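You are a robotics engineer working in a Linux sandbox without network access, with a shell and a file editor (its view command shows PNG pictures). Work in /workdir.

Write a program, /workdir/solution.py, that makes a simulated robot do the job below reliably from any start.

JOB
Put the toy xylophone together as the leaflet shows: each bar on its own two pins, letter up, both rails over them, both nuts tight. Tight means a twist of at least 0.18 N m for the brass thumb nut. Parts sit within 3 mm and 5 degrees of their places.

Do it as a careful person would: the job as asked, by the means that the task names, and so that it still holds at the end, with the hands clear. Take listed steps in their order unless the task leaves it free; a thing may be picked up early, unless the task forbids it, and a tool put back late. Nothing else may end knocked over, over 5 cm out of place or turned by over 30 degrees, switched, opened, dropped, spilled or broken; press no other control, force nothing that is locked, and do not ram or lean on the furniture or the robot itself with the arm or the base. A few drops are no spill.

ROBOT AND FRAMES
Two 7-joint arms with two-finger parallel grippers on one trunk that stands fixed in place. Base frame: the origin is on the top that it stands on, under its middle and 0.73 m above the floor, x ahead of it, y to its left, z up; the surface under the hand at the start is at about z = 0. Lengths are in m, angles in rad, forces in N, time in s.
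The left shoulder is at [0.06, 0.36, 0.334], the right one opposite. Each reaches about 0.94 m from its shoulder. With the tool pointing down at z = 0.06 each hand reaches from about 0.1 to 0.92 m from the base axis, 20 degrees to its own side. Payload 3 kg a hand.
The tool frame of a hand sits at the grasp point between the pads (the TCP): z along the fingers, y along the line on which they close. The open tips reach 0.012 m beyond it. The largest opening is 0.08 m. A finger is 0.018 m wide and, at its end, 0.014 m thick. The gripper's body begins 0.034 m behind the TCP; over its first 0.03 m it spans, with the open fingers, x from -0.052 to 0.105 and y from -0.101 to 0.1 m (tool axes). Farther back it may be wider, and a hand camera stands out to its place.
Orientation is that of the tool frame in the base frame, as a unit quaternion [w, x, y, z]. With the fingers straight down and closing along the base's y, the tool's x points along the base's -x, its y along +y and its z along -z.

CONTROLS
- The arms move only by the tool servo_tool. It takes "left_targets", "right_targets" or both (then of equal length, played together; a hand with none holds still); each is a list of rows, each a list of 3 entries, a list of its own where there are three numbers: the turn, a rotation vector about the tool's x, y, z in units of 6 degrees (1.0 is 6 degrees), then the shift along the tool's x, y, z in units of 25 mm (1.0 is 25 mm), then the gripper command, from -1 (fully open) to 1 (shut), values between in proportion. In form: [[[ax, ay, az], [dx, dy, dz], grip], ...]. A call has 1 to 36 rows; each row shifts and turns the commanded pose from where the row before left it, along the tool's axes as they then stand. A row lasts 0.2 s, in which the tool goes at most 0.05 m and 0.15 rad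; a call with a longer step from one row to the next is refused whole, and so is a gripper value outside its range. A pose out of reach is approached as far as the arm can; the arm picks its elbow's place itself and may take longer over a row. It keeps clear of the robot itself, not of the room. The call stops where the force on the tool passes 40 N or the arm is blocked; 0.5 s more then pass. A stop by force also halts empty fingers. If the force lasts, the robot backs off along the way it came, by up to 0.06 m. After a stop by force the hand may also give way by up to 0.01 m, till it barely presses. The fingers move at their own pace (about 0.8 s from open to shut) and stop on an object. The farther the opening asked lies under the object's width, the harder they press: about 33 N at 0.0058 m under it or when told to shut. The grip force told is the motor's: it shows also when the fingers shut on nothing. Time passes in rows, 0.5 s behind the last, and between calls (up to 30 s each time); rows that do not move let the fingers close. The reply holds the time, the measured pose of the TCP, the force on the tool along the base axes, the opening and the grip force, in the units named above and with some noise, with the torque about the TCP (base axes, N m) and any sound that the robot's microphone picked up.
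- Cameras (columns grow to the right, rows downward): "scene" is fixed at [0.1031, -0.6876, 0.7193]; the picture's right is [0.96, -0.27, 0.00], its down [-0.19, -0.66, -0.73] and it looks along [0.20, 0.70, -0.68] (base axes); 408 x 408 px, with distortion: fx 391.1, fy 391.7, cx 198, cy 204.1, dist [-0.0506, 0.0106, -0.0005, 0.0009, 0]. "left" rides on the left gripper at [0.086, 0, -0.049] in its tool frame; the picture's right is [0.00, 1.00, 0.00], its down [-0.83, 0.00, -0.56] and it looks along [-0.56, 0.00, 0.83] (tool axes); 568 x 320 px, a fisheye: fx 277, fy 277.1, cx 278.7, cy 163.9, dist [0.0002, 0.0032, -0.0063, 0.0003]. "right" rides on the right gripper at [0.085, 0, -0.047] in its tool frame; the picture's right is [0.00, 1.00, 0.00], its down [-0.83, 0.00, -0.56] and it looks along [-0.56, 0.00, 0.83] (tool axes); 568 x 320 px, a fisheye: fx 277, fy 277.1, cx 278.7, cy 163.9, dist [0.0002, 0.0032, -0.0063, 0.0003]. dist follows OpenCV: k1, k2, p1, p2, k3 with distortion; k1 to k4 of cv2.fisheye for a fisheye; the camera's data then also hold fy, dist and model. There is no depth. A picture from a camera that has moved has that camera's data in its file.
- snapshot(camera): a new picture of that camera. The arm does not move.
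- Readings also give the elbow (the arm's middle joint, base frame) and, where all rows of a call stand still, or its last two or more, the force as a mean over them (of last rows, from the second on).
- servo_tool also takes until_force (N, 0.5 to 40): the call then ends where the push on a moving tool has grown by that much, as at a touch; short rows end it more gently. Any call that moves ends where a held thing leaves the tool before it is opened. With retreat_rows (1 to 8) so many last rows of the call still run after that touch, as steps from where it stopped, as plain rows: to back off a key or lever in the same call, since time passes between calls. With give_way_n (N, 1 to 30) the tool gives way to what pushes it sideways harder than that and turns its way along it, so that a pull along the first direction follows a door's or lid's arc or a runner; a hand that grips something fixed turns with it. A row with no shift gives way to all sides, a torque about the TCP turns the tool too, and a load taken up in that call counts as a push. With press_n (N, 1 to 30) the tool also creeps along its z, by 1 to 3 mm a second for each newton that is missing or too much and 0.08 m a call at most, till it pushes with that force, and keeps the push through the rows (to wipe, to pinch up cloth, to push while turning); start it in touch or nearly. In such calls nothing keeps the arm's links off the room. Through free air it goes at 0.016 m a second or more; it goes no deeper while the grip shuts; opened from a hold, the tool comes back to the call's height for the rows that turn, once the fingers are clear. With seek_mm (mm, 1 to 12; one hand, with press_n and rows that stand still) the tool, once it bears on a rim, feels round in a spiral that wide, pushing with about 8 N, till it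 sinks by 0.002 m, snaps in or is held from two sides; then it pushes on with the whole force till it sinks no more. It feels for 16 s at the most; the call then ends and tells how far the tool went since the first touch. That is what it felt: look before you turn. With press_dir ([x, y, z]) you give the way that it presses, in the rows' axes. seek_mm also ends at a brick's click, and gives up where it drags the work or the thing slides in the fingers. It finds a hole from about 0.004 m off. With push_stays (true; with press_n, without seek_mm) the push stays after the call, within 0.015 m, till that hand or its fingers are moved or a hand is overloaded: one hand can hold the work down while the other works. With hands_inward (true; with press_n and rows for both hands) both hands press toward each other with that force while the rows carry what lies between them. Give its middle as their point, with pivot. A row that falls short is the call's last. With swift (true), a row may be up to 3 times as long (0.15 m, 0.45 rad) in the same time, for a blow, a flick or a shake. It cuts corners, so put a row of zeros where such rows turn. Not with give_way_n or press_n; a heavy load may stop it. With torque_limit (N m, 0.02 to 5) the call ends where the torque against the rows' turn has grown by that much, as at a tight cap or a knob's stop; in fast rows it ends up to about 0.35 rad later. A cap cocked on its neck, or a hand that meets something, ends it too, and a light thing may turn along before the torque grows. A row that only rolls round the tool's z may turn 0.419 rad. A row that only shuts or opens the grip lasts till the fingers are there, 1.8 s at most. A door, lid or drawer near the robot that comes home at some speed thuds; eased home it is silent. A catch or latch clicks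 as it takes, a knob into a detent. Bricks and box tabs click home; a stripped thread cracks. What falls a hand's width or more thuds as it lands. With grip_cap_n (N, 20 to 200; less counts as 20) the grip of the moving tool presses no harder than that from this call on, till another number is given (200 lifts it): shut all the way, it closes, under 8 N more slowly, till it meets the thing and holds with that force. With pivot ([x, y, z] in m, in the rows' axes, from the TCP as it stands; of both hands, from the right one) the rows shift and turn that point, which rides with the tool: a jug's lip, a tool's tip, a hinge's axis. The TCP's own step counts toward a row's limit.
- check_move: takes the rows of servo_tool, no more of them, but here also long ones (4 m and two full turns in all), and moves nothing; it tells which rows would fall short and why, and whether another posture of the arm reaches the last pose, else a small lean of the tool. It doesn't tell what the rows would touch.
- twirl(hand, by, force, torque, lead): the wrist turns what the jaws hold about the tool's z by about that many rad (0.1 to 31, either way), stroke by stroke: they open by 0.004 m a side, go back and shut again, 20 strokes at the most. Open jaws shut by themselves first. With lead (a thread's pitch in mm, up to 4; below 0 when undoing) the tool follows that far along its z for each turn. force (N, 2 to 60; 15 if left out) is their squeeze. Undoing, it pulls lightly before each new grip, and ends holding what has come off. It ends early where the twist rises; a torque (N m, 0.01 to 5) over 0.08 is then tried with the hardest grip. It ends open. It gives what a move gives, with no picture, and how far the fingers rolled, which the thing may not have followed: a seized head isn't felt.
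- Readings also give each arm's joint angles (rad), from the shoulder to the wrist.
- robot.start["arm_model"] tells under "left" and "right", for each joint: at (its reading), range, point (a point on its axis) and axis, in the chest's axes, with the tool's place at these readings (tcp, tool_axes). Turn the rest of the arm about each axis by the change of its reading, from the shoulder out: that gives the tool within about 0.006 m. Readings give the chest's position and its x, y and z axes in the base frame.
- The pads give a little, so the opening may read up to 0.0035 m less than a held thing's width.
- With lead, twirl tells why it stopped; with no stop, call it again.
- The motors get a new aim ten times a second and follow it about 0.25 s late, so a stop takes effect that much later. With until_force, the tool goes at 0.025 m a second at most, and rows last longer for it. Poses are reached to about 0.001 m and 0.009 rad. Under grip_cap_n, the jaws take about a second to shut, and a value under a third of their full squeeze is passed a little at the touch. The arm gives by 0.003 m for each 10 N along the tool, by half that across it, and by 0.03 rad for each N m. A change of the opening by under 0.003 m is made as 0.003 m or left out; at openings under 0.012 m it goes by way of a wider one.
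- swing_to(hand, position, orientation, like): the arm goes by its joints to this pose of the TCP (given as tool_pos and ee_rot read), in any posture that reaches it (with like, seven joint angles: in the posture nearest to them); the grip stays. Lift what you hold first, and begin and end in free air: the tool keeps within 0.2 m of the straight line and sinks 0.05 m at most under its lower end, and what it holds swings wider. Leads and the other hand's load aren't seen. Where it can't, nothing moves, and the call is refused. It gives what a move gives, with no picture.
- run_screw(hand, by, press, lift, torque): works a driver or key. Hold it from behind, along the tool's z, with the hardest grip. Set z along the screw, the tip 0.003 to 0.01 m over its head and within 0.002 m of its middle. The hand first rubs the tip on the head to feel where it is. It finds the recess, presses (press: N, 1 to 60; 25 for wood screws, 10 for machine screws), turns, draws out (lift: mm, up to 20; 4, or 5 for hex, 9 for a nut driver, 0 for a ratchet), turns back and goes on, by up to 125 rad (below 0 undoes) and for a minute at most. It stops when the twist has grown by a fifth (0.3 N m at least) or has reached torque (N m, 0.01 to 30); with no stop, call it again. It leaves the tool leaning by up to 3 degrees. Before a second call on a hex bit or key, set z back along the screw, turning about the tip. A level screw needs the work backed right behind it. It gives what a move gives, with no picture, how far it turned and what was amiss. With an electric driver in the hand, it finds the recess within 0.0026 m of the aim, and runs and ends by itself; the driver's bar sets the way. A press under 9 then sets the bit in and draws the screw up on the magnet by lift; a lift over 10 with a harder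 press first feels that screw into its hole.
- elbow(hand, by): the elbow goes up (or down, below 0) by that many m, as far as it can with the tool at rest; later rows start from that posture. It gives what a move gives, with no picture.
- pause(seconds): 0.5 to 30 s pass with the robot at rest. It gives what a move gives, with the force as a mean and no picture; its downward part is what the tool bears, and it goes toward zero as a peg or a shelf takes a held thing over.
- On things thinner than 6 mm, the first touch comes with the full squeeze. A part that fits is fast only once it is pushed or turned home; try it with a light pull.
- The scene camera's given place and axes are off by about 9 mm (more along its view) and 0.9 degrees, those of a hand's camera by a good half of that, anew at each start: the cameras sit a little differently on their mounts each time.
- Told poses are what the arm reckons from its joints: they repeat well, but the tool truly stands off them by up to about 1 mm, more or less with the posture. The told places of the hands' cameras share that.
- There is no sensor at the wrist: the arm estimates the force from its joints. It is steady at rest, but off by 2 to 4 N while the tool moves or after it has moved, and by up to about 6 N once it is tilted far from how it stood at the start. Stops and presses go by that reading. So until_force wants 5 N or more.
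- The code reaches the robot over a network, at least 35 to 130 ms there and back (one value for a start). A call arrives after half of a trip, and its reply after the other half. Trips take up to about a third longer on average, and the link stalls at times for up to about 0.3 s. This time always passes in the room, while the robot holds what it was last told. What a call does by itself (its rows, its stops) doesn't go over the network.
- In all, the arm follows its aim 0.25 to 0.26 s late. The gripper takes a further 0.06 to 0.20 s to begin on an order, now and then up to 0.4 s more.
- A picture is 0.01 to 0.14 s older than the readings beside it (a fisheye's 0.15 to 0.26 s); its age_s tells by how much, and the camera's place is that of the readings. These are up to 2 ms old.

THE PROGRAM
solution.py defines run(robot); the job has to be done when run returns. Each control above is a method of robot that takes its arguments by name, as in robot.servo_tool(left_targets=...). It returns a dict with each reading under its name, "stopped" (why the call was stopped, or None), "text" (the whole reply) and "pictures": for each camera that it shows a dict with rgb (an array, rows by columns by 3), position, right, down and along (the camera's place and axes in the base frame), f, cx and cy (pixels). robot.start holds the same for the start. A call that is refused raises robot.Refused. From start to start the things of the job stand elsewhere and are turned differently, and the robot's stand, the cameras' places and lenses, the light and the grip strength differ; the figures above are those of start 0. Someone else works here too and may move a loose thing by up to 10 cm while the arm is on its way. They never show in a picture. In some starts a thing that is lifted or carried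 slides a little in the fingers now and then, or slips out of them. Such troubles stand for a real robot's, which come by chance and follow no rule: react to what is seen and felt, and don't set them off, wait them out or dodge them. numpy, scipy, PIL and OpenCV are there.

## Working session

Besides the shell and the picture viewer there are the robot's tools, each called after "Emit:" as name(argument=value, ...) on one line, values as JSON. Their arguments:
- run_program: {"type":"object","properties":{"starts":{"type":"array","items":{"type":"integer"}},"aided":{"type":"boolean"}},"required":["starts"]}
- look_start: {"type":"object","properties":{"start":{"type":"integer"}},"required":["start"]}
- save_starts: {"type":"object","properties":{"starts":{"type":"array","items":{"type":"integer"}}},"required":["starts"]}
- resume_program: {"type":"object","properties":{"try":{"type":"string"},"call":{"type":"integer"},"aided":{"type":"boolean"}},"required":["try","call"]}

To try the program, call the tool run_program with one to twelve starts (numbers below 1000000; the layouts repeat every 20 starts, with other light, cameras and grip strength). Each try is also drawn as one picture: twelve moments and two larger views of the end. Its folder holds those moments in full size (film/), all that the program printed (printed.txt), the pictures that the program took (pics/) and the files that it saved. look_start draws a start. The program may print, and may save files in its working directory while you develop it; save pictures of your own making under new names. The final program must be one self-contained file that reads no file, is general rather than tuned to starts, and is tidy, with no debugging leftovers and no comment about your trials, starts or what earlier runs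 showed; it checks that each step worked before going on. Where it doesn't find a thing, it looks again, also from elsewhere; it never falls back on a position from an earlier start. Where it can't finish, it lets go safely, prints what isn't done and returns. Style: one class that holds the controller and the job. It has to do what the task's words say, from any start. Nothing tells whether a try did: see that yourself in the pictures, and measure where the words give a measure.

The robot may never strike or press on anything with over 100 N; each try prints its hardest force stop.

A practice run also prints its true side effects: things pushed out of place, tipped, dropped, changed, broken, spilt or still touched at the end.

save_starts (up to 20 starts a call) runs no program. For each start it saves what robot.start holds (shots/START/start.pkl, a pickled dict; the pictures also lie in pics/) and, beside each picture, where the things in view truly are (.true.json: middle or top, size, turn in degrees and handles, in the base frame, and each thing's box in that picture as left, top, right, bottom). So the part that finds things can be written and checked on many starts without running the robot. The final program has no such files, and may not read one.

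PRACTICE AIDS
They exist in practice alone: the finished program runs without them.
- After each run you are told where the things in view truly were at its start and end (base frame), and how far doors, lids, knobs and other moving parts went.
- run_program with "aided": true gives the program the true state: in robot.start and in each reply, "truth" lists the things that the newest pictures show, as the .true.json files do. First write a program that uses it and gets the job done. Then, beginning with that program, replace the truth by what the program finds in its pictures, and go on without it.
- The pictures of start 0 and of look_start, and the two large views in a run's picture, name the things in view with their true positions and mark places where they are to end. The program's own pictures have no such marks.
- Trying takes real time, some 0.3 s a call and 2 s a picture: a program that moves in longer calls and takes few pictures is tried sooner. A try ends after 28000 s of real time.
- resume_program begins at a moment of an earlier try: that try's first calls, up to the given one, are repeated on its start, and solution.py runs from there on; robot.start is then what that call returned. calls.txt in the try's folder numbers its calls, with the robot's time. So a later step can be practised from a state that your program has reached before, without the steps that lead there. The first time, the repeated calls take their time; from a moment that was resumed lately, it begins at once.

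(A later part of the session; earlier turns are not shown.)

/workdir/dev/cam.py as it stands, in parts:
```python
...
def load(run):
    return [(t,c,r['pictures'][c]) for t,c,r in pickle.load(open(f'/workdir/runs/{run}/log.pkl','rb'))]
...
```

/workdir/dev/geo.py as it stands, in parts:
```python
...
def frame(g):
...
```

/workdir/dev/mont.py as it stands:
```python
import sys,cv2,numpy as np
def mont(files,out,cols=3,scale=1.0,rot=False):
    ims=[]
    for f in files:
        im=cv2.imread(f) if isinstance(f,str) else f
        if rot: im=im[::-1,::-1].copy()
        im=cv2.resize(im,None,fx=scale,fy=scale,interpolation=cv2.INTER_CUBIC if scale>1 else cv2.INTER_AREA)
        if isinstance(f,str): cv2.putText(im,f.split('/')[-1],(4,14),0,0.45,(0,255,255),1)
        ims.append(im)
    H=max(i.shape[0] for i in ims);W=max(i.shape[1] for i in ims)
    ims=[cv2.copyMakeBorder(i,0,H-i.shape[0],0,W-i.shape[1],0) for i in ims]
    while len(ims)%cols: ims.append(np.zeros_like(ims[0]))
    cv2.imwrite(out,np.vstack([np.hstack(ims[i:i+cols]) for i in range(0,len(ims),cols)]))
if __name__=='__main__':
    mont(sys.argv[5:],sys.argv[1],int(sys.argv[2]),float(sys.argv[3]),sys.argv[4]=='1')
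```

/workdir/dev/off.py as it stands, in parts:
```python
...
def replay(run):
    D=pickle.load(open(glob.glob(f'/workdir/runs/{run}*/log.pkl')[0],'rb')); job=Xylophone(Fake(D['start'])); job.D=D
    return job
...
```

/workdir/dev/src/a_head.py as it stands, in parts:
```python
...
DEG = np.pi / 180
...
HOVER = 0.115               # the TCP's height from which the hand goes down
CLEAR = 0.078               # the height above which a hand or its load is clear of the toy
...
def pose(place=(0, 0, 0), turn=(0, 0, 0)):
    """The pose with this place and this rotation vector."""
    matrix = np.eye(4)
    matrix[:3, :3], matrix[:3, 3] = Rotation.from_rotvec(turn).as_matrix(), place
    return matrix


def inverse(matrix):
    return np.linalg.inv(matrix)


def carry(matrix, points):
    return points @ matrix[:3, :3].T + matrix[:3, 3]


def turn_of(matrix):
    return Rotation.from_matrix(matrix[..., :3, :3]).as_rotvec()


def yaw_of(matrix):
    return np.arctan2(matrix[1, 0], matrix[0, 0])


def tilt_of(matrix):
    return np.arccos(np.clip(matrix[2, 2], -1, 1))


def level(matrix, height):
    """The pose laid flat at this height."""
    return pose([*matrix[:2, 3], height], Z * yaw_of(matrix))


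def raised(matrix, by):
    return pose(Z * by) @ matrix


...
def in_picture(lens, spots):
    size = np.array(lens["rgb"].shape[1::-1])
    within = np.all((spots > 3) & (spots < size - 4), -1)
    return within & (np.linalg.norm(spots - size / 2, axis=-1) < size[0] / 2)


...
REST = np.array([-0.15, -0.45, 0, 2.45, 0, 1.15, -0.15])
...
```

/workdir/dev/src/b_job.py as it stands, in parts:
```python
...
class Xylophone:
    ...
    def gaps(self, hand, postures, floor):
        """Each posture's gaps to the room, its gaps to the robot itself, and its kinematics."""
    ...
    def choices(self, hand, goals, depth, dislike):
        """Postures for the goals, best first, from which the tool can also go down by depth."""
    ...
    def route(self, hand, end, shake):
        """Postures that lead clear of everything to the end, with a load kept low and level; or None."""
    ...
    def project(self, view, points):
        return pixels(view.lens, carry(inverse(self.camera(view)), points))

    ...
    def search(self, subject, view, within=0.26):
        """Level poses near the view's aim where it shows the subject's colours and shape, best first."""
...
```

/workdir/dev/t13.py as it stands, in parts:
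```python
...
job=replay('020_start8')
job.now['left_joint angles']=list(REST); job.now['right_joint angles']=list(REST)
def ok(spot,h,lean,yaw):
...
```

View /tmp/a.png

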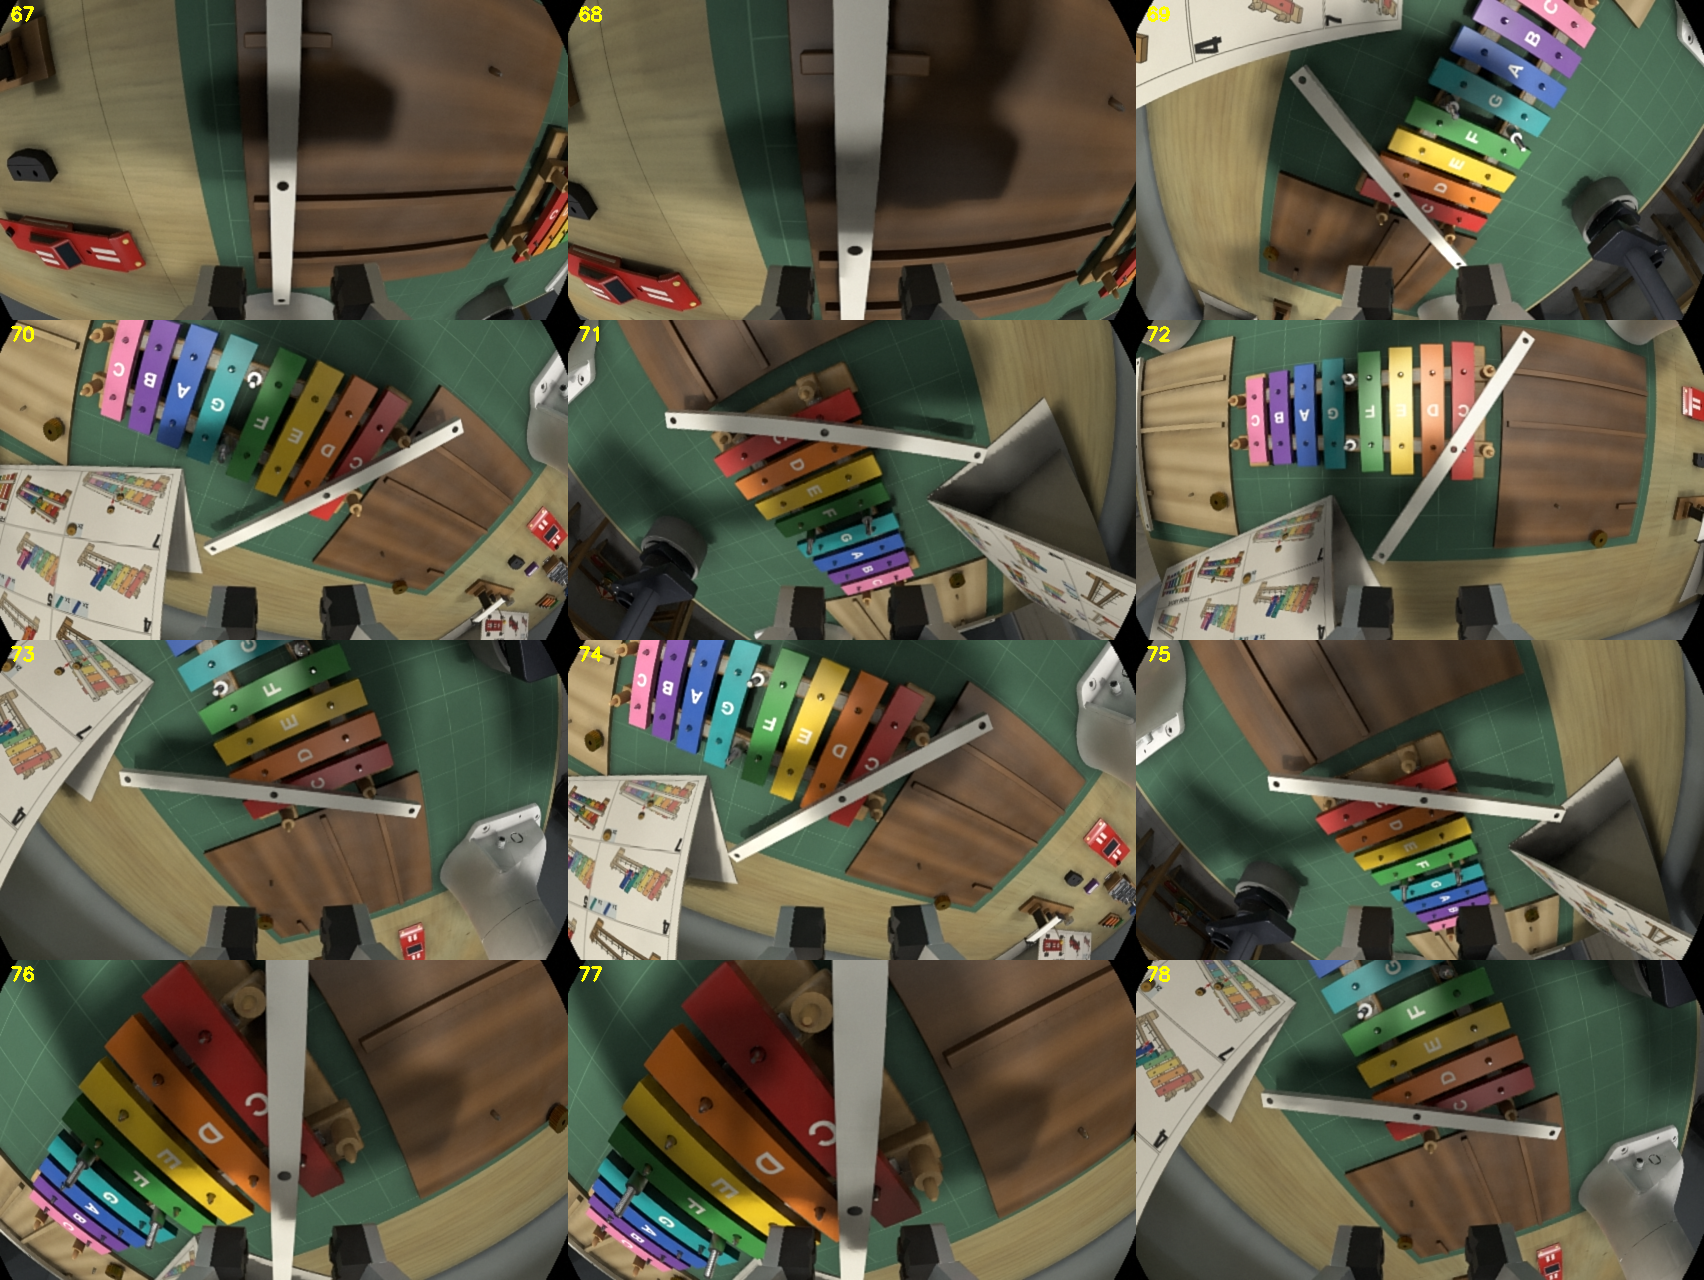

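```bash
cd /workdir/dev; python3 - <<'E'
from off import *
import glob,re
for run in ['026_start12','026_start1','026_start9','026_start10','025_start8','025_start0','025_start2','025_start3','025_start4','025_start6','025_start7']:
    job=replay(run); job.mount=job.D['mount']; V=job.D['views']
    v=[v for v in V if v.aim is not None and np.allclose(v.aim,[0.44,0.02,0])][0]
    job.frame.pose=[f for f in job.D['fits'] if f['name']=='frame' and max(f['views'])<v.id][-1]['after']
    g=job.search(job.leaflet,v)
    print(run,v.id,[(round(float(x.score),2),x.pose[:2,3].round(3).tolist(),round(yaw_of(x.pose)/DEG)) for x in g[:3]])
E
grep -n "swing" ../runs/026_start12/calls.txt | sed -n 1,3p; sed -n 455,470p ../runs/026_start12/calls.txt
```

```text
026_start12 9 [(0.49, [0.46, -0.038], 0), (0.48, [0.46, -0.068], 0), (0.48, [0.46, -0.023], 0)]
026_start1 9 [(0.44, [0.475, -0.025], 0), (0.43, [0.475, -0.005], 0), (0.42, [0.475, -0.04], 0)]
026_start9 9 [(0.39, [0.52, 0.027], 3), (0.38, [0.522, 0.007], 0), (0.37, [0.522, 0.042], 0)]
026_start10 9 [(0.44, [0.528, 0.022], 0), (0.42, [0.528, -0.008], 0), (0.41, [0.528, 0.037], 0)]
025_start8 9 [(0.47, [0.51, -0.0], 0), (0.46, [0.51, -0.028], 0), (0.46, [0.51, 0.015], 0)]
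025_start0 9 [(0.4, [0.52, 0.042], 0), (0.39, [0.52, 0.015], 0), (0.38, [0.52, 0.057], 0)]
025_start2 9 [(0.41, [0.52, 0.04], 3), (0.39, [0.522, 0.017], 3), (0.38, [0.522, 0.055], 0)]
025_start3 9 [(0.3, [0.505, -0.06], -3), (0.29, [0.505, -0.088], 0), (0.28, [0.505, -0.103], 0)]
025_start4 9 [(0.42, [0.51, -0.05], 0), (0.4, [0.51, -0.035], 0), (0.39, [0.51, -0.08], 0)]
025_start6 9 [(0.47, [0.508, 0.015], 0), (0.46, [0.508, -0.013], 0), (0.46, [0.508, 0.03], 0)]
025_start7 9 [(0.36, [0.518, 0.045], 3), (0.35, [0.51, 0.057], 0), (0.34, [0.51, 0.03], 0)]
1:1 1.8 s swing_to
4:4 6.5 s swing_to
7:7 9.8 s swing_to
455 785.0 s snapshot
456 788.3 s swing_to
457 791.0 s swing_to
458 792.0 s pause
459 792.1 s snapshot
460 802.7 s swing_to
461 803.6 s servo_tool
462 804.7 s pause
463 804.8 s snapshot
464 806.0 s servo_tool
465 807.1 s pause
466 807.2 s snapshot
467 809.7 s servo_tool
468 811.2 s servo_tool
469 814.0 s swing_to
470 816.1 s swing_to
```

```bash
cd /workdir/dev; cat > t15.py <<'E'
from off import *
job=replay('026_start12'); job.mount=job.D['mount']; V=job.D['views']
job.frame.pose=[f for f in job.D['fits'] if f['name']=='frame' and max(f['views'])<68][-1]['after']
job.leaflet.pose=pose([0.46,-0.038,0])
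rail=job.rails[0]; rail.pose=job.D['fits'][162]['after']; hand='left'
g=pose([0.321,0.3596,0.0307])@pose(turn=turn_of(V[68].tool)); rail.in_hand=inverse(g)@rail.pose; rail.width=0.016; job.load[hand]=rail
job.now['left_joint angles']=V[67].q; job.now['right_joint angles']=REST
seats=[rail.seat@pose(turn=Z*t*DEG) for t in (0,180)]
goals=[level(job.frame.pose,0)@s@inverse(rail.in_hand) for s in seats]; depth=HOVER-goals[0][2,3]
ch=job.choices(hand,[raised(g,depth) for g in goals],depth,[0,0])
print(V[67].q, ch[0].posture)
st=job.route(hand,ch[0].posture,0)
P=np.vstack([V[67].q,st])
for a,b in zip(P,P[1:]):
    qs=np.linspace(a,b,5)[1:]; room,own,(T,_,_)=job.gaps(hand,qs,CLEAR)
    for q,t,r in zip(qs,T,room.T):
        ends=carry(t@rail.in_hand,np.array([[-.155,0,0],[.155,0,0]]))
        print(q,(t[:3,3]*1000).round(),round(180-tilt_of(t)/DEG),(ends*1000).round().tolist(),(r*1000).round())
    print()
E
python3 t15.py
```

```text
[-1.04  0.23  1.19  2.65  2.65 -0.46  0.59] [-0.31  1.02  1.42  2.45 -1.3   1.07 -2.61]
[-1.02  0.2   1.17  2.67  2.47 -0.42  0.47] [335. 387. 114.] 5 [[167.0, 438.0, 97.0], [463.0, 349.0, 109.0]] [  6. 157. 436.]
[-1.    0.16  1.15  2.7   2.28 -0.38  0.36] [353. 408. 116.] 11 [[207.0, 507.0, 99.0], [465.0, 335.0, 111.0]] [  8. 145. 435.]
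[-0.98  0.13  1.13  2.72  2.1  -0.35  0.25] [372. 423. 121.] 15 [[262.0, 562.0, 111.0], [459.0, 322.0, 111.0]] [ 20. 135. 433.]
[-0.95  0.09  1.11  2.75  1.92 -0.31  0.13] [392. 432. 127.] 18 [[327.0, 597.0, 130.0], [445.0, 312.0, 109.0]] [ 18. 130. 432.]

[-0.94  0.07  1.09  2.76  1.72 -0.18  0.08] [424. 417. 127.] 20 [[406.0, 594.0, 124.0], [443.0, 286.0, 112.0]] [ 21. 112. 431.]
[-0.93  0.05  1.07  2.76  1.52 -0.05  0.02] [447. 396. 127.] 21 [[478.0, 570.0, 121.0], [429.0, 264.0, 114.0]] [ 22. 105. 430.]
[-0.91  0.02  1.05  2.77  1.32  0.08 -0.04] [458. 371. 125.] 20 [[536.0, 530.0, 118.0], [404.0, 249.0, 114.0]] [ 21. 114. 430.]
[-0.9   0.    1.03  2.77  1.12  0.21 -0.09] [457. 347. 122.] 19 [[575.0, 478.0, 112.0], [372.0, 245.0, 114.0]] [ 19. 127. 429.]

[-0.88 -0.02  1.01  2.77  0.92  0.28 -0.28] [457. 336. 124.] 17 [[616.0, 414.0, 124.0], [340.0, 273.0, 108.0]] [ 17. 114. 428.]
[-0.87 -0.04  0.98  2.77  0.72  0.36 -0.48] [452. 328. 125.] 13 [[629.0, 342.0, 129.0], [321.0, 315.0, 105.0]] [ 14. 113. 425.]
[-0.85 -0.06  0.95  2.76  0.53  0.44 -0.67] [443. 326. 125.] 10 [[612.0, 273.0, 126.0], [316.0, 362.0, 107.0]] [ 16.  70. 421.]
[-0.83 -0.08  0.93  2.76  0.33  0.51 -0.86] [432. 329. 125.] 7 [[570.0, 219.0, 115.0], [326.0, 410.0, 115.0]] [ 24.  16. 416.]

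[-0.76 -0.04  0.98  2.73  0.2   0.52 -1.03] [431. 276. 123.] 6 [[513.0, 119.0, 113.0], [367.0, 393.0, 113.0]] [ 22.  11. 418.]
[-0.68  0.01  1.04  2.7   0.06  0.52 -1.2 ] [423. 222. 122.] 6 [[434.0, 46.0, 112.0], [413.0, 355.0, 111.0]] [ 20.  50. 379.]
[-0.61  0.05  1.09  2.68 -0.07  0.53 -1.37] [409. 169. 122.] 5 [[348.0, 3.0, 112.0], [453.0, 294.0, 112.0]] [ 21.  58. 328.]
[-0.53  0.09  1.14  2.65 -0.2   0.54 -1.54] [388. 117. 125.] 4 [[266.0, -11.0, 114.0], [480.0, 214.0, 115.0]] [ 23.  44. 273.]

[-0.5   0.15  1.16  2.62 -0.3   0.55 -1.58] [379.  93. 124.] 4 [[237.0, -11.0, 114.0], [486.0, 173.0, 113.0]] [ 22.  33. 259.]
[-0.47  0.2   1.17  2.6  -0.4   0.55 -1.63] [370.  70. 123.] 3 [[211.0, -8.0, 114.0], [488.0, 130.0, 113.0]] [ 22.  31. 251.]
[-0.43  0.25  1.18  2.58 -0.5   0.56 -1.67] [359.  48. 124.] 3 [[190.0, -3.0, 114.0], [486.0, 87.0, 113.0]] [ 22.  32. 248.]
[-0.4   0.31  1.19  2.55 -0.6   0.57 -1.72] [348.  26. 124.] 2 [[173.0, 3.0, 113.0], [480.0, 43.0, 115.0]] [ 22.  38. 241.]

[-0.39  0.36  1.21  2.53 -0.67  0.6  -1.76] [338.  13. 123.] 1 [[161.0, 13.0, 113.0], [471.0, 14.0, 113.0]] [ 22.  45. 226.]
[-0.38  0.41  1.22  2.52 -0.73  0.62 -1.8 ] [328.   1. 122.] 1 [[153.0, 22.0, 113.0], [460.0, -14.0, 112.0]] [ 21.  53. 208.]
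[-0.37  0.47  1.24  2.5  -0.8   0.65 -1.84] [319. -11. 123.] 1 [[147.0, 30.0, 113.0], [449.0, -42.0, 112.0]] [ 21.  62. 189.]
[-0.35  0.52  1.26  2.48 -0.87  0.68 -1.88] [311. -23. 123.] 1 [[145.0, 37.0, 112.0], [436.0, -69.0, 114.0]] [ 21.  73. 172.]

[-0.34  0.58  1.29  2.47 -0.93  0.72 -1.96] [295. -32. 122.] 0 [[139.0, 52.0, 112.0], [411.0, -95.0, 112.0]] [ 21.  92. 154.]
[-0.33  0.64  1.31  2.47 -0.98  0.77 -2.03] [279. -40. 122.] 0 [[137.0, 65.0, 113.0], [386.0, -120.0, 111.0]] [ 20. 113. 138.]
[-0.32  0.7   1.34  2.46 -1.04  0.81 -2.1 ] [265. -48. 123.] 0 [[139.0, 76.0, 114.0], [359.0, -142.0, 113.0]] [ 22. 135. 124.]
[-0.31  0.76  1.37  2.45 -1.09  0.85 -2.18] [252. -57. 126.] 1 [[144.0, 83.0, 115.0], [333.0, -163.0, 117.0]] [ 24. 159. 112.]

[-0.31  0.83  1.38  2.45 -1.15  0.91 -2.29] [244. -57. 122.] 0 [[159.0, 98.0, 112.0], [308.0, -173.0, 112.0]] [ 21. 176. 115.]
[-0.31  0.89  1.39  2.45 -1.2   0.96 -2.4 ] [238. -57. 119.] 0 [[177.0, 109.0, 110.0], [284.0, -182.0, 109.0]] [ 18. 193. 113.]
[-0.31  0.96  1.41  2.45 -1.25  1.01 -2.51] [233. -58. 117.] 0 [[196.0, 115.0, 107.0], [260.0, -189.0, 107.0]] [ 16. 203. 109.]
[-0.31  1.02  1.42  2.45 -1.3   1.07 -2.61] [228. -60. 115.] 0 [[217.0, 117.0, 105.0], [236.0, -193.0, 105.0]] [ 14. 205. 105.]
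```

```bash
cd /workdir/dev; sed -e "s/026_start12/026_start1\//; s/<68/<70/; s/0.46,-0.038/0.475,-0.025/; s/job.rails\[0\]/job.rails[1]/; s/\[162\]/[159]/; s/hand='left'/hand='right'/; s/0.321,0.3596,0.0307/0.3121,-0.3932,0.0303/; s/V\[68\]/V[70]/; s/V\[67\]/V[69]/g; s/now\['left_joint angles'\]=V/now['right_joint angles']=V/; s/now\['right_joint angles'\]=REST/now['left_joint angles']=REST/" t15.py > t16.py; sed -i "s#replay('026_start1/')#replay('026_start1/')#" t16.py; sed -i "s#glob.glob(f'/workdir/runs/{run}\*/log.pkl')\[0\]#f'/workdir/runs/{run}/log.pkl'#" off.py; python3 t16.py; python3 -c "
import cv2,numpy as np
a=cv2.imread('/workdir/runs/026_start1/film/10_615s.png');b=cv2.imread('/workdir/runs/026_start1/film/11_756s.png')
cv2.imwrite('/tmp/a.png',cv2.resize(np.hstack([a,b]),None,fx=1.6,fy=1.6))"
```

```text
[-1.26  0.24  1.29  2.68  2.6  -0.46  0.5 ] [-0.63 -0.73  1.74  2.56  1.13  0.81 -1.34]
[-1.2   0.18  1.35  2.7   2.47 -0.41  0.39] [ 327. -385.  117.] 5 [[162.0, -449.0, 98.0], [452.0, -338.0, 113.0]] [  7. 108. 444.]
[-1.14  0.13  1.41  2.73  2.35 -0.37  0.29] [ 342. -372.  120.] 10 [[211.0, -489.0, 101.0], [444.0, -285.0, 117.0]] [ 10.  86. 413.]
[-1.08  0.08  1.46  2.76  2.22 -0.32  0.19] [ 356. -352.  123.] 14 [[273.0, -508.0, 111.0], [423.0, -236.0, 116.0]] [ 20.  97. 387.]
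[-1.02  0.02  1.52  2.79  2.09 -0.28  0.08] [ 367. -327.  126.] 17 [[342.0, -502.0, 126.0], [390.0, -196.0, 110.0]] [ 19. 121. 367.]

[-0.96 -0.04  1.57  2.79  1.94 -0.15  0.08] [ 390. -274.  128.] 20 [[417.0, -449.0, 123.0], [375.0, -142.0, 116.0]] [ 24. 109. 352.]
[-0.9  -0.09  1.62  2.78  1.8  -0.02  0.07] [ 395. -215.  129.] 21 [[473.0, -374.0, 121.0], [343.0, -93.0, 119.0]] [ 24.  98. 330.]
[-0.84 -0.15  1.66  2.77  1.65  0.11  0.06] [ 382. -158.  126.] 21 [[503.0, -287.0, 117.0], [296.0, -56.0, 117.0]] [ 21.  44. 283.]
[-0.78 -0.21  1.71  2.77  1.5   0.23  0.05] [ 353. -108.  119.] 18 [[506.0, -197.0, 108.0], [240.0, -36.0, 111.0]] [ 16.  26. 239.]

[-0.76 -0.27  1.72  2.73  1.4   0.33 -0.01] [346. -80. 122.] 17 [[515.0, -133.0, 114.0], [221.0, -35.0, 111.0]] [ 19.  22. 219.]
[-0.74 -0.32  1.72  2.7   1.3   0.42 -0.08] [336. -57. 123.] 15 [[512.0, -72.0, 117.0], [204.0, -41.0, 110.0]] [ 19.  26. 198.]
[-0.72 -0.38  1.73  2.67  1.19  0.52 -0.15] [323. -38. 122.] 12 [[498.0, -16.0, 116.0], [191.0, -52.0, 110.0]] [ 19.  37. 177.]
[-0.69 -0.44  1.74  2.64  1.09  0.61 -0.22] [308. -26. 121.] 8 [[475.0, 32.0, 111.0], [181.0, -67.0, 111.0]] [ 20.  52. 157.]

[-0.69 -0.48  1.73  2.62  1.07  0.65 -0.35] [309. -24. 122.] 7 [[465.0, 59.0, 114.0], [191.0, -85.0, 110.0]] [ 19.  62. 152.]
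[-0.68 -0.53  1.73  2.61  1.06  0.68 -0.48] [310. -23. 123.] 5 [[452.0, 84.0, 116.0], [203.0, -102.0, 110.0]] [ 19.  74. 146.]
[-0.68 -0.57  1.73  2.59  1.04  0.71 -0.61] [311. -22. 123.] 3 [[434.0, 106.0, 116.0], [218.0, -117.0, 112.0]] [ 21.  88. 141.]
[-0.67 -0.61  1.72  2.58  1.02  0.75 -0.74] [312. -21. 124.] 1 [[414.0, 124.0, 114.0], [235.0, -130.0, 115.0]] [ 23. 104. 135.]

[-0.66 -0.64  1.73  2.57  1.05  0.76 -0.89] [308. -19. 122.] 1 [[388.0, 139.0, 112.0], [248.0, -137.0, 112.0]] [ 21. 123. 131.]
[-0.65 -0.67  1.73  2.57  1.07  0.78 -1.04] [305. -16. 120.] 0 [[361.0, 152.0, 110.0], [263.0, -142.0, 110.0]] [ 19. 144. 126.]
[-0.64 -0.7   1.74  2.57  1.1   0.8  -1.19] [301. -14. 117.] 0 [[333.0, 160.0, 108.0], [278.0, -145.0, 107.0]] [ 16. 160. 121.]
[-0.63 -0.73  1.74  2.56  1.13  0.81 -1.34] [298. -11. 115.] 0 [[303.0, 165.0, 105.0], [294.0, -144.0, 105.0]] [ 14. 161. 117.]
```

View /tmp/a.png

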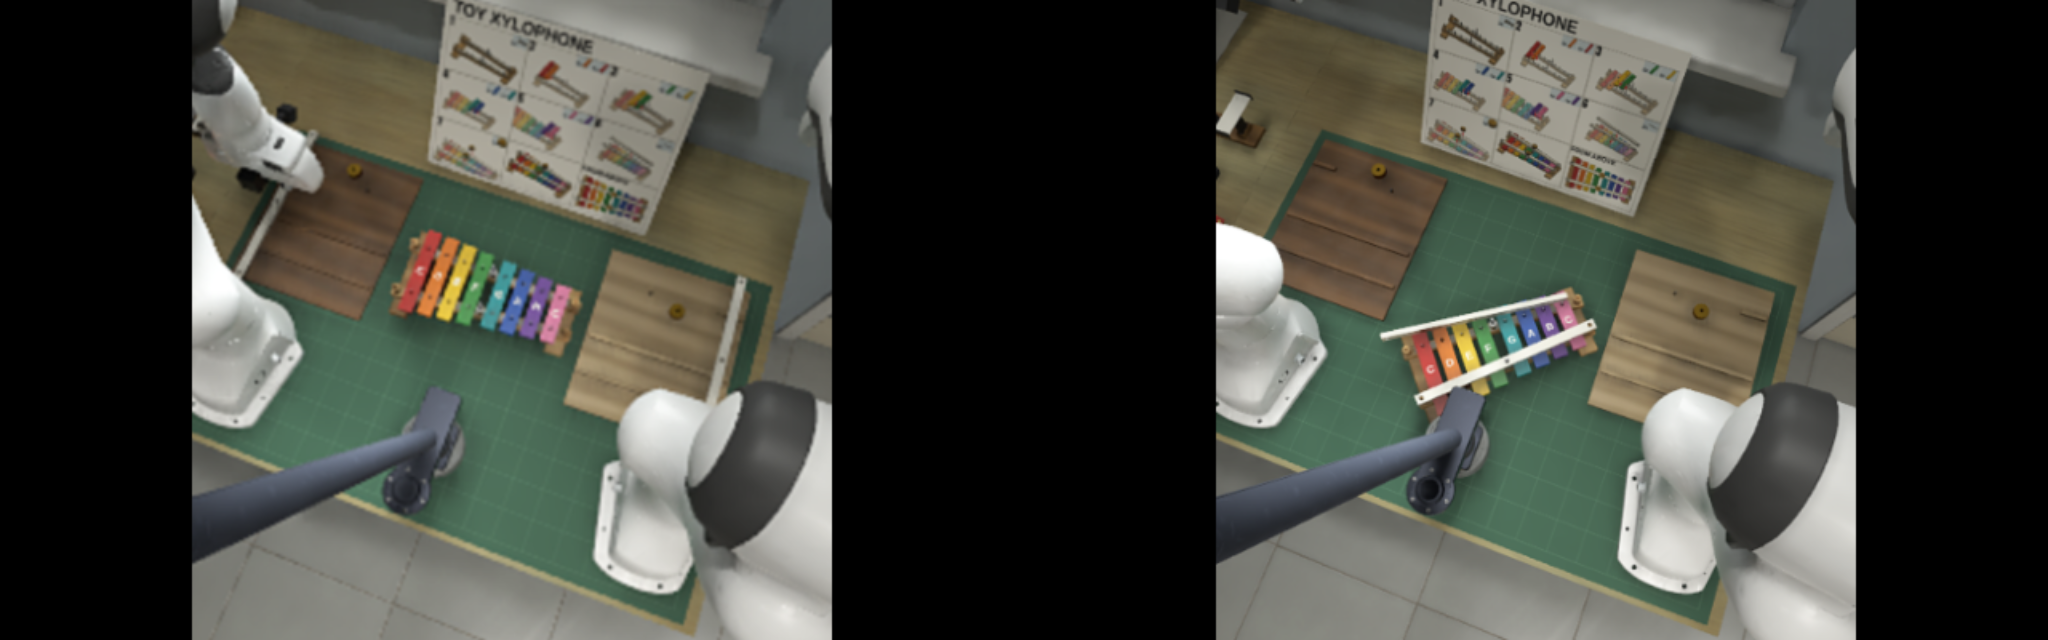

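```bash
cd /workdir/dev; grep -h -A12 leaflet ../shots/1/pics/*scene.true.json ../shots/1/*.true.json 2>/dev/null | head -40; cat > t17.py <<'E'
from off import *
ims=[]
for run,(lx,ly,lyaw) in (('026_start9',(0.615,0.034,2)),('026_start10',(0.624,0.021,1))):
    job=replay(run); job.mount=job.D['mount']; V=job.D['views']
    L=pose([lx,ly,0],Z*lyaw*DEG)
    def score(v):
        p=job.project(v,carry(L,np.array([[-.1,.23,0],[0,.23,.266],[-.1,-.23,0],[0,-.23,.266]]))); ok=in_picture(v.lens,p); return max(ok[0]*1+ok[1]*2,ok[2]*1+ok[3]*2)
    vs=[v for v in V if score(v)==3]; print(len(vs))
    for v in vs[::max(1,len(vs)//3)][:3]:
        im=cv2.resize(v.lens['rgb'][...,::-1],None,fx=1.5,fy=1.5)
        for col,prof in (((0,0,255),[[-.097,0],[0,.266],[.097,0]]),((255,0,0),[[-.097,0],[.097,.266]])):
            for s in (-1,1):
                pts=np.vstack([np.linspace([a[0],s*.232,a[1]],[b[0],s*.232,b[1]],30) for a,b in zip(prof,prof[1:])])
                for u in job.project(v,carry(L,pts)): cv2.circle(im,tuple((u*1.5).round().astype(int)),1,col,-1)
        ims.append(im)
mont(ims,'/tmp/a.png',2,1)
E
python3 t17.py
```

```text
{"time_s": 0.0, "things": [{"name": "xylophone frame", "centre": [0.264, 0.009, 0.035], "size": [0.313, 0.16, 0.069], "yaw": -88.0, "tilt": 0, "foot_top_z": [0.0, 0.069], "box": [125, 147, 248, 228]}, {"name": "blue tone bar", "centre": [0.242, 0.225, 0.021], "size": [0.024, 0.115, 0.009], "yaw": -90.0, "tilt": 0, "foot_top_z": [0.016, 0.025], "box": [98, 149, 124, 190]}, {"name": "red tone bar", "centre": [0.242, 0.275, 0.021], "size": [0.024, 0.151, 0.009], "yaw": -90.0, "tilt": 0, "foot_top_z": [0.016, 0.025], "box": [78, 138, 109, 190]}, {"name": "pink tone bar", "centre": [0.242, 0.325, 0.021], "size": [0.024, 0.101, 0.009], "yaw": -90.0, "tilt":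 0, "foot_top_z": [0.016, 0.025], "box": [65, 140, 89, 175]}, {"name": "yellow tone bar", "centre": [0.242, 0.375, 0.021], "size": [0.024, 0.137, 0.009], "yaw": -90.0, "tilt": 0, "foot_top_z": [0.016, 0.025], "box": [46, 129, 76, 175]}, {"name": "keeper rail", "centre": [0.3, 0.425, 0.021], "size": [0.31, 0.016, 0.009], "yaw": 0.0, "tilt": 0, "foot_top_z": [0.016, 0.025], "box": [27, 83, 81, 179]}, {"name": "green tone bar", "centre": [0.229, -0.195, 0.021], "size": [0.024, 0.13, 0.009], "yaw": -89.0, "tilt": 0, "foot_top_z": [0.016, 0.025], "box": [245, 202, 268, 251]}, {"name": "purple tone bar", "centre": [0.23, -0.245, 0.021], "size": [0.024, 0.108, 0.009], "yaw": -89.0, "tilt": 0, "foot_top_z": [0.016, 0.025], "box": [265, 212, 286, 253]}, {"name": "orange tone bar", "centre": [0.231, -0.295, 0.021], "size": [0.024, 0.144, 0.009], "yaw": -89.0, "tilt": 0, "foot_top_z": [0.016, 0.025], "box": [286, 211, 306, 249]}, {"name": "teal tone bar", "centre": [0.232, -0.345, 0.021], "size": [0.024, 0.122, 0.009], "yaw": -89.0, "tilt": 0, "foot_top_z": [0.016, 0.025], "box": [309, 221, 324, 247]}, {"name": "keeper rail", "centre": [0.291, -0.393, 0.021], "size": [0.31, 0.016, 0.009], "yaw": 1.0, "tilt": 0, "foot_top_z": [0.016, 0.025], "box": [328, 176, 354, 253]}, {"name": "brass thumb nut", "centre": [0.405, 0.32, 0.017], "size": [0.026, 0.026, 0.018], "yaw": 151.0, "tilt": 0, "foot_top_z": [0.008, 0.026], "box": [99, 104, 109, 115]}, {"name": "brass thumb nut", "centre": [0.348, -0.301, 0.017], "size": [0.026, 0.026, 0.018], "yaw": 15.0, "tilt": 0, "foot_top_z": [0.008, 0.026], "box": [304, 193, 315, 204]}, {"name": "xylophone leaflet", "centre": [0.573, -0.001, 0.133], "size": [0.42, 0.193, 0.265], "yaw": -91.0, "tilt": 0, "foot_top_z": [0.0, 0.265], "box": [150, 14, 330,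 150]}, {"name": "pale parts board", "centre": [0.284, -0.294, 0.01], "size": [0.25, 0.29, 0.019], "yaw": -89.0, "tilt": 0, "foot_top_z": [0.0, 0.019], "box": [237, 159, 356, 270]}]}
0
0Traceback (most recent call last):
  File "/workdir/dev/t17.py", line 16, in <module>
    mont(ims,'/tmp/a.png',2,1)
    ~~~~^^^^^^^^^^^^^^^^^^^^^^
  File "/workdir/dev/mont.py", line 10, in mont
    H=max(i.shape[0] for i in ims);W=max(i.shape[1] for i in ims)
ValueError: max() iterable argument is empty
```

View /tmp/a.png

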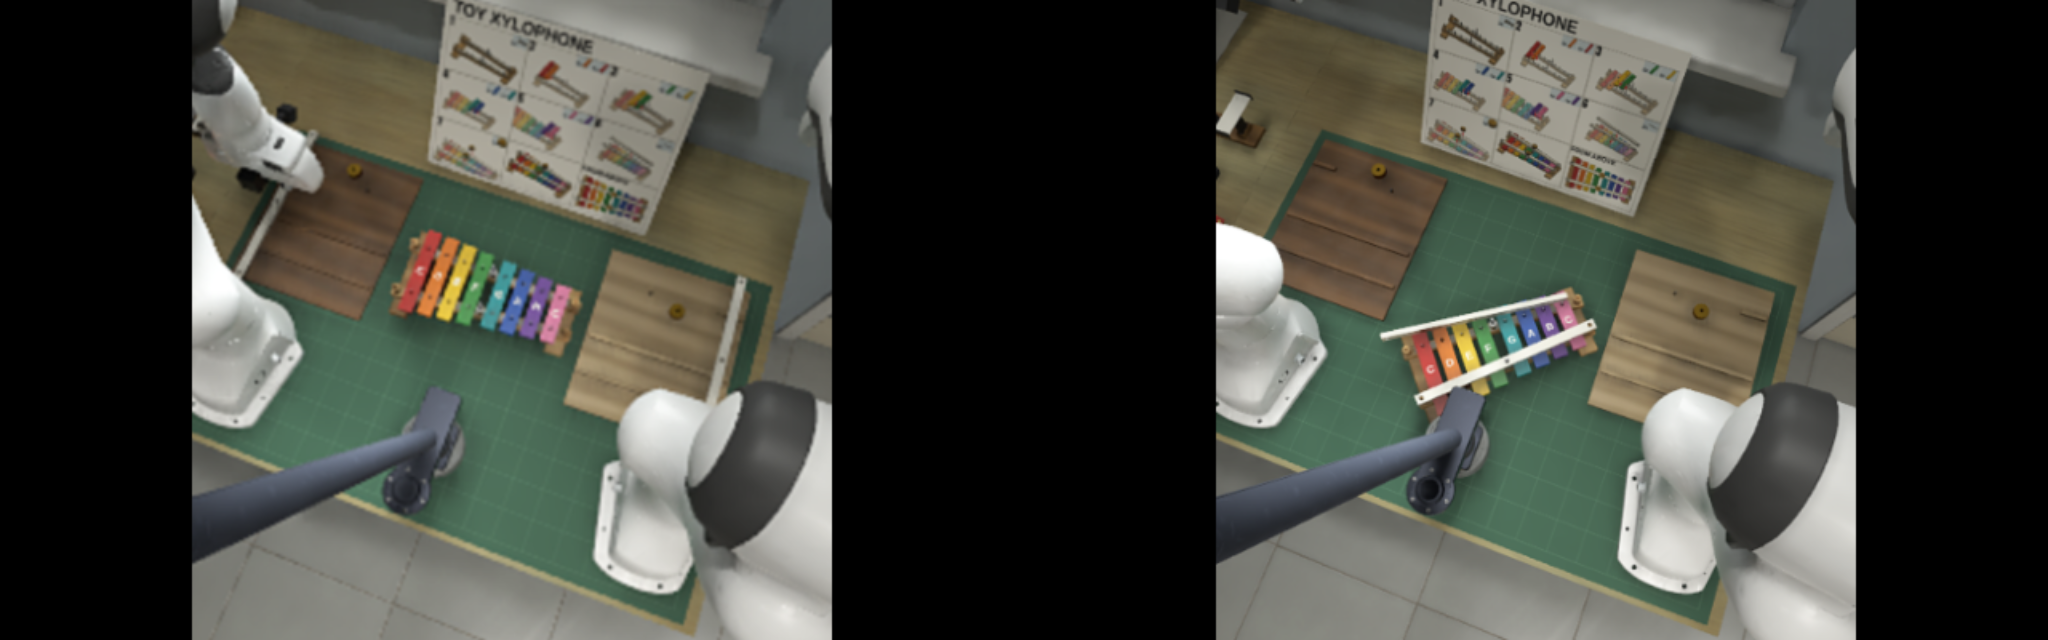

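```bash
cd /workdir/dev; cat > t17.py <<'E'
from off import *
import json
ims=[]
for st in (1,4,9,12,15,18):
    S=pickle.load(open(f'/workdir/shots/{st}/start.pkl','rb')); c=S['pictures']['scene']
    T=json.load(open(glob.glob(f'/workdir/shots/{st}/pics/*scene.true.json')[0]))['things']
    l=[t for t in T if 'leaflet' in t['name']][0]; print(st,l, [(t['name'],t['centre'],t['size']) for t in T if not any(k in t['name'] for k in ('bar','rail','nut','frame','leaflet','board'))])
    L=pose([*l['centre'][:2],0],Z*(l['yaw']+90)*DEG)
    R=np.stack([c['right'],c['down'],c['along']],1)
    def proj(P): return cv2.projectPoints((P-c['position'])@R,np.zeros(3),np.zeros(3),np.array([[c['f'],0,c['cx']],[0,c['fy'],c['cy']],[0,0,1]]),np.array(c['dist']))[0][:,0]
    im=cv2.resize(c['rgb'][...,::-1],None,fx=1.6,fy=1.6)
    for col,prof in (((0,0,255),[[-.097,0],[0,.266],[.097,0]]),((255,0,0),[[-.097,0],[.097,.266]])):
        for s in (-1,1):
            pts=np.vstack([np.linspace([a[0],s*.21,a[1]],[b[0],s*.21,b[1]],30) for a,b in zip(prof,prof[1:])])
            for u in proj(carry(L,pts)): cv2.circle(im,tuple((u*1.6).round().astype(int)),1,col,-1)
    ims.append(im[:420])
mont(ims,'/tmp/a.png',3,1)
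E
python3 t17.py
```

```text
1 {'name': 'xylophone leaflet', 'centre': [0.573, -0.001, 0.133], 'size': [0.42, 0.193, 0.265], 'yaw': -91.0, 'tilt': 0, 'foot_top_z': [0.0, 0.265], 'box': [150, 14, 330, 150]} []
4 {'name': 'xylophone leaflet', 'centre': [0.608, -0.048, 0.133], 'size': [0.42, 0.193, 0.265], 'yaw': -88.0, 'tilt': 0, 'foot_top_z': [0.0, 0.265], 'box': [229, 80, 374, 253]} []
9 {'name': 'xylophone leaflet', 'centre': [0.615, 0.034, 0.133], 'size': [0.42, 0.193, 0.265], 'yaw': -88.0, 'tilt': 0, 'foot_top_z': [0.0, 0.265], 'box': [126, 25, 284, 135]} []
12 {'name': 'xylophone leaflet', 'centre': [0.556, -0.038, 0.133], 'size': [0.42, 0.193, 0.265], 'yaw': -89.0, 'tilt': 0, 'foot_top_z': [0.0, 0.265], 'box': [77, 26, 245, 153]} []
15 {'name': 'xylophone leaflet', 'centre': [0.611, 0.034, 0.133], 'size': [0.42, 0.193, 0.265], 'yaw': -89.0, 'tilt': 0, 'foot_top_z': [0.0, 0.265], 'box': [68, 81, 213, 248]} []Traceback (most recent call last):
  File "/workdir/dev/t17.py", line 7, in <module>
    l=[t for t in T if 'leaflet' in t['name']][0]; print(st,l, [(t['name'],t['centre'],t['size']) for t in T if not any(k in t['name'] for k in ('bar','rail','nut','frame','leaflet','board'))])
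                                                                                       ~^^^^^^^^
KeyError: 'size'
```

View /tmp/a.png

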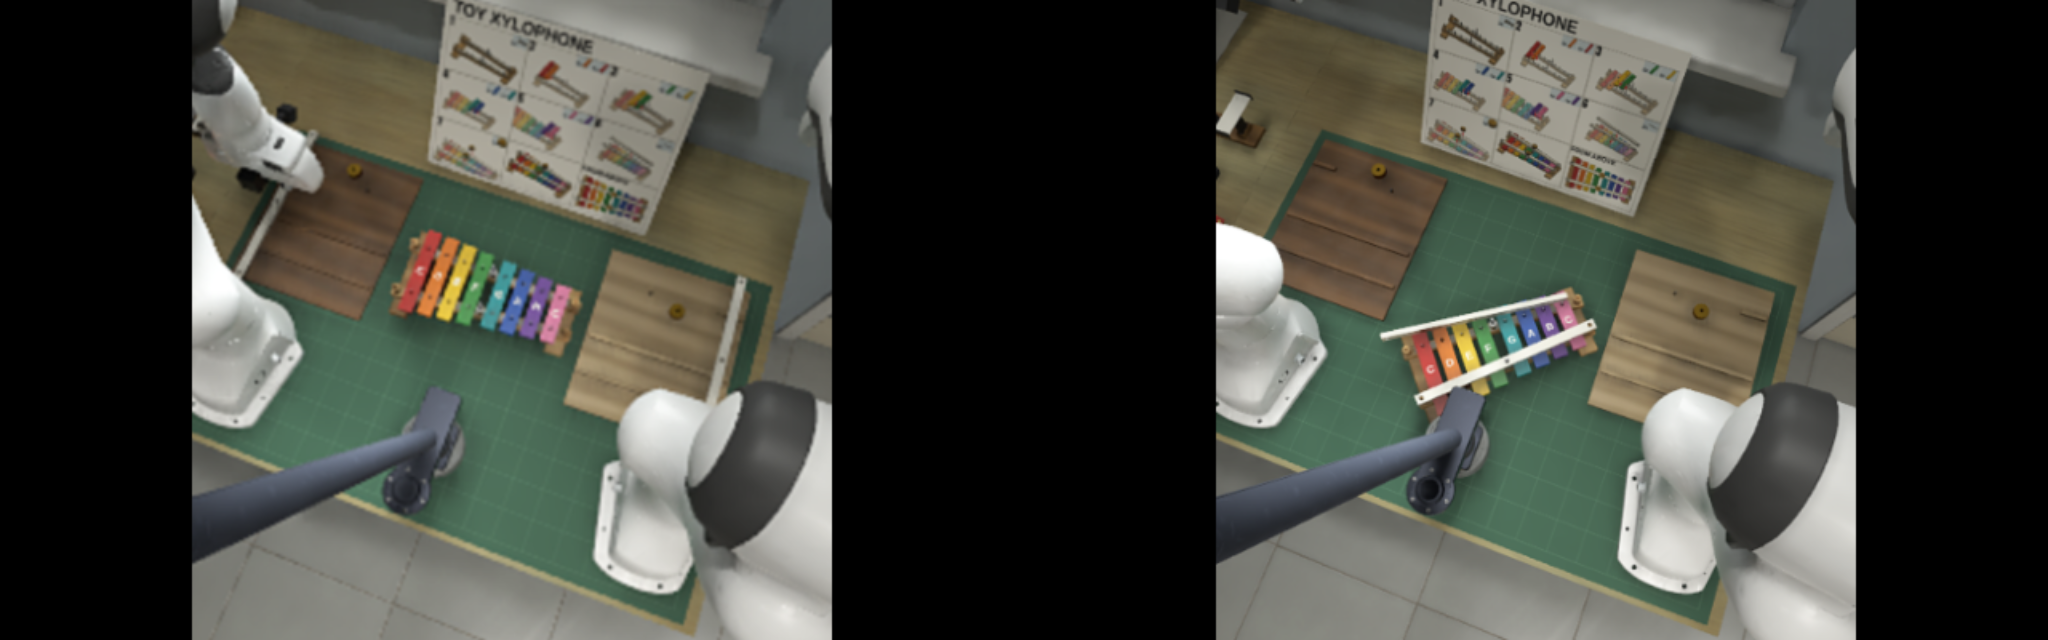

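```bash
cd /workdir/dev; sed -i "s/; print(st,l, .*$//" t17.py; python3 t17.py; python3 - <<'E'
import json,glob
seen={}
for f in sorted(glob.glob('/workdir/shots/*/pics/*.true.json')):
    st=int(f.split('/')[3])
    for t in json.load(open(f))['things']:
        if not any(k in t['name'] for k in ('tone bar','keeper rail','thumb nut','xylophone frame','board')): seen.setdefault(st,{})[t['name']]=t
for st in sorted(seen): print(st,[(n,t.get('centre'),t.get('foot_top_z',[0,0])[1]) for n,t in seen[st].items()])
E
```

```text
0 [('xylophone leaflet', [0.615, 0.043, 0.133], 0.265), ('window sash', [0.852, 0.007, 0.685], 0)]
1 [('xylophone leaflet', [0.573, -0.001, 0.133], 0.265)]
2 [('xylophone leaflet', [0.615, 0.045, 0.133], 0.265)]
3 [('xylophone leaflet', [0.603, -0.061, 0.133], 0.265)]
4 [('xylophone leaflet', [0.608, -0.048, 0.133], 0.265)]
5 [('xylophone leaflet', [0.602, 0.01, 0.133], 0.265), ('window handle', [0.779, 0.107, 0.644], 0)]
6 [('xylophone leaflet', [0.604, 0.015, 0.133], 0.265)]
7 [('xylophone leaflet', [0.614, 0.052, 0.133], 0.265)]
8 [('xylophone leaflet', [0.604, 0.001, 0.133], 0.265)]
9 [('xylophone leaflet', [0.615, 0.034, 0.133], 0.265)]
10 [('xylophone leaflet', [0.624, 0.021, 0.133], 0.265)]
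11 [('xylophone leaflet', [0.608, 0.008, 0.133], 0.265), ('window sash', [0.852, -0.043, 0.685], 0)]
12 [('xylophone leaflet', [0.556, -0.038, 0.133], 0.265)]
13 [('xylophone leaflet', [0.61, 0.034, 0.133], 0.265)]
14 [('xylophone leaflet', [0.62, 0.006, 0.133], 0.265)]
15 [('xylophone leaflet', [0.611, 0.034, 0.133], 0.265)]
16 [('xylophone leaflet', [0.62, -0.006, 0.133], 0.265)]
17 [('xylophone leaflet', [0.621, -0.012, 0.133], 0.265)]
18 [('xylophone leaflet', [0.618, -0.025, 0.133], 0.265), ('window sash', [0.852, -0.042, 0.685], 0)]
19 [('xylophone leaflet', [0.617, -0.013, 0.133], 0.265)]
```

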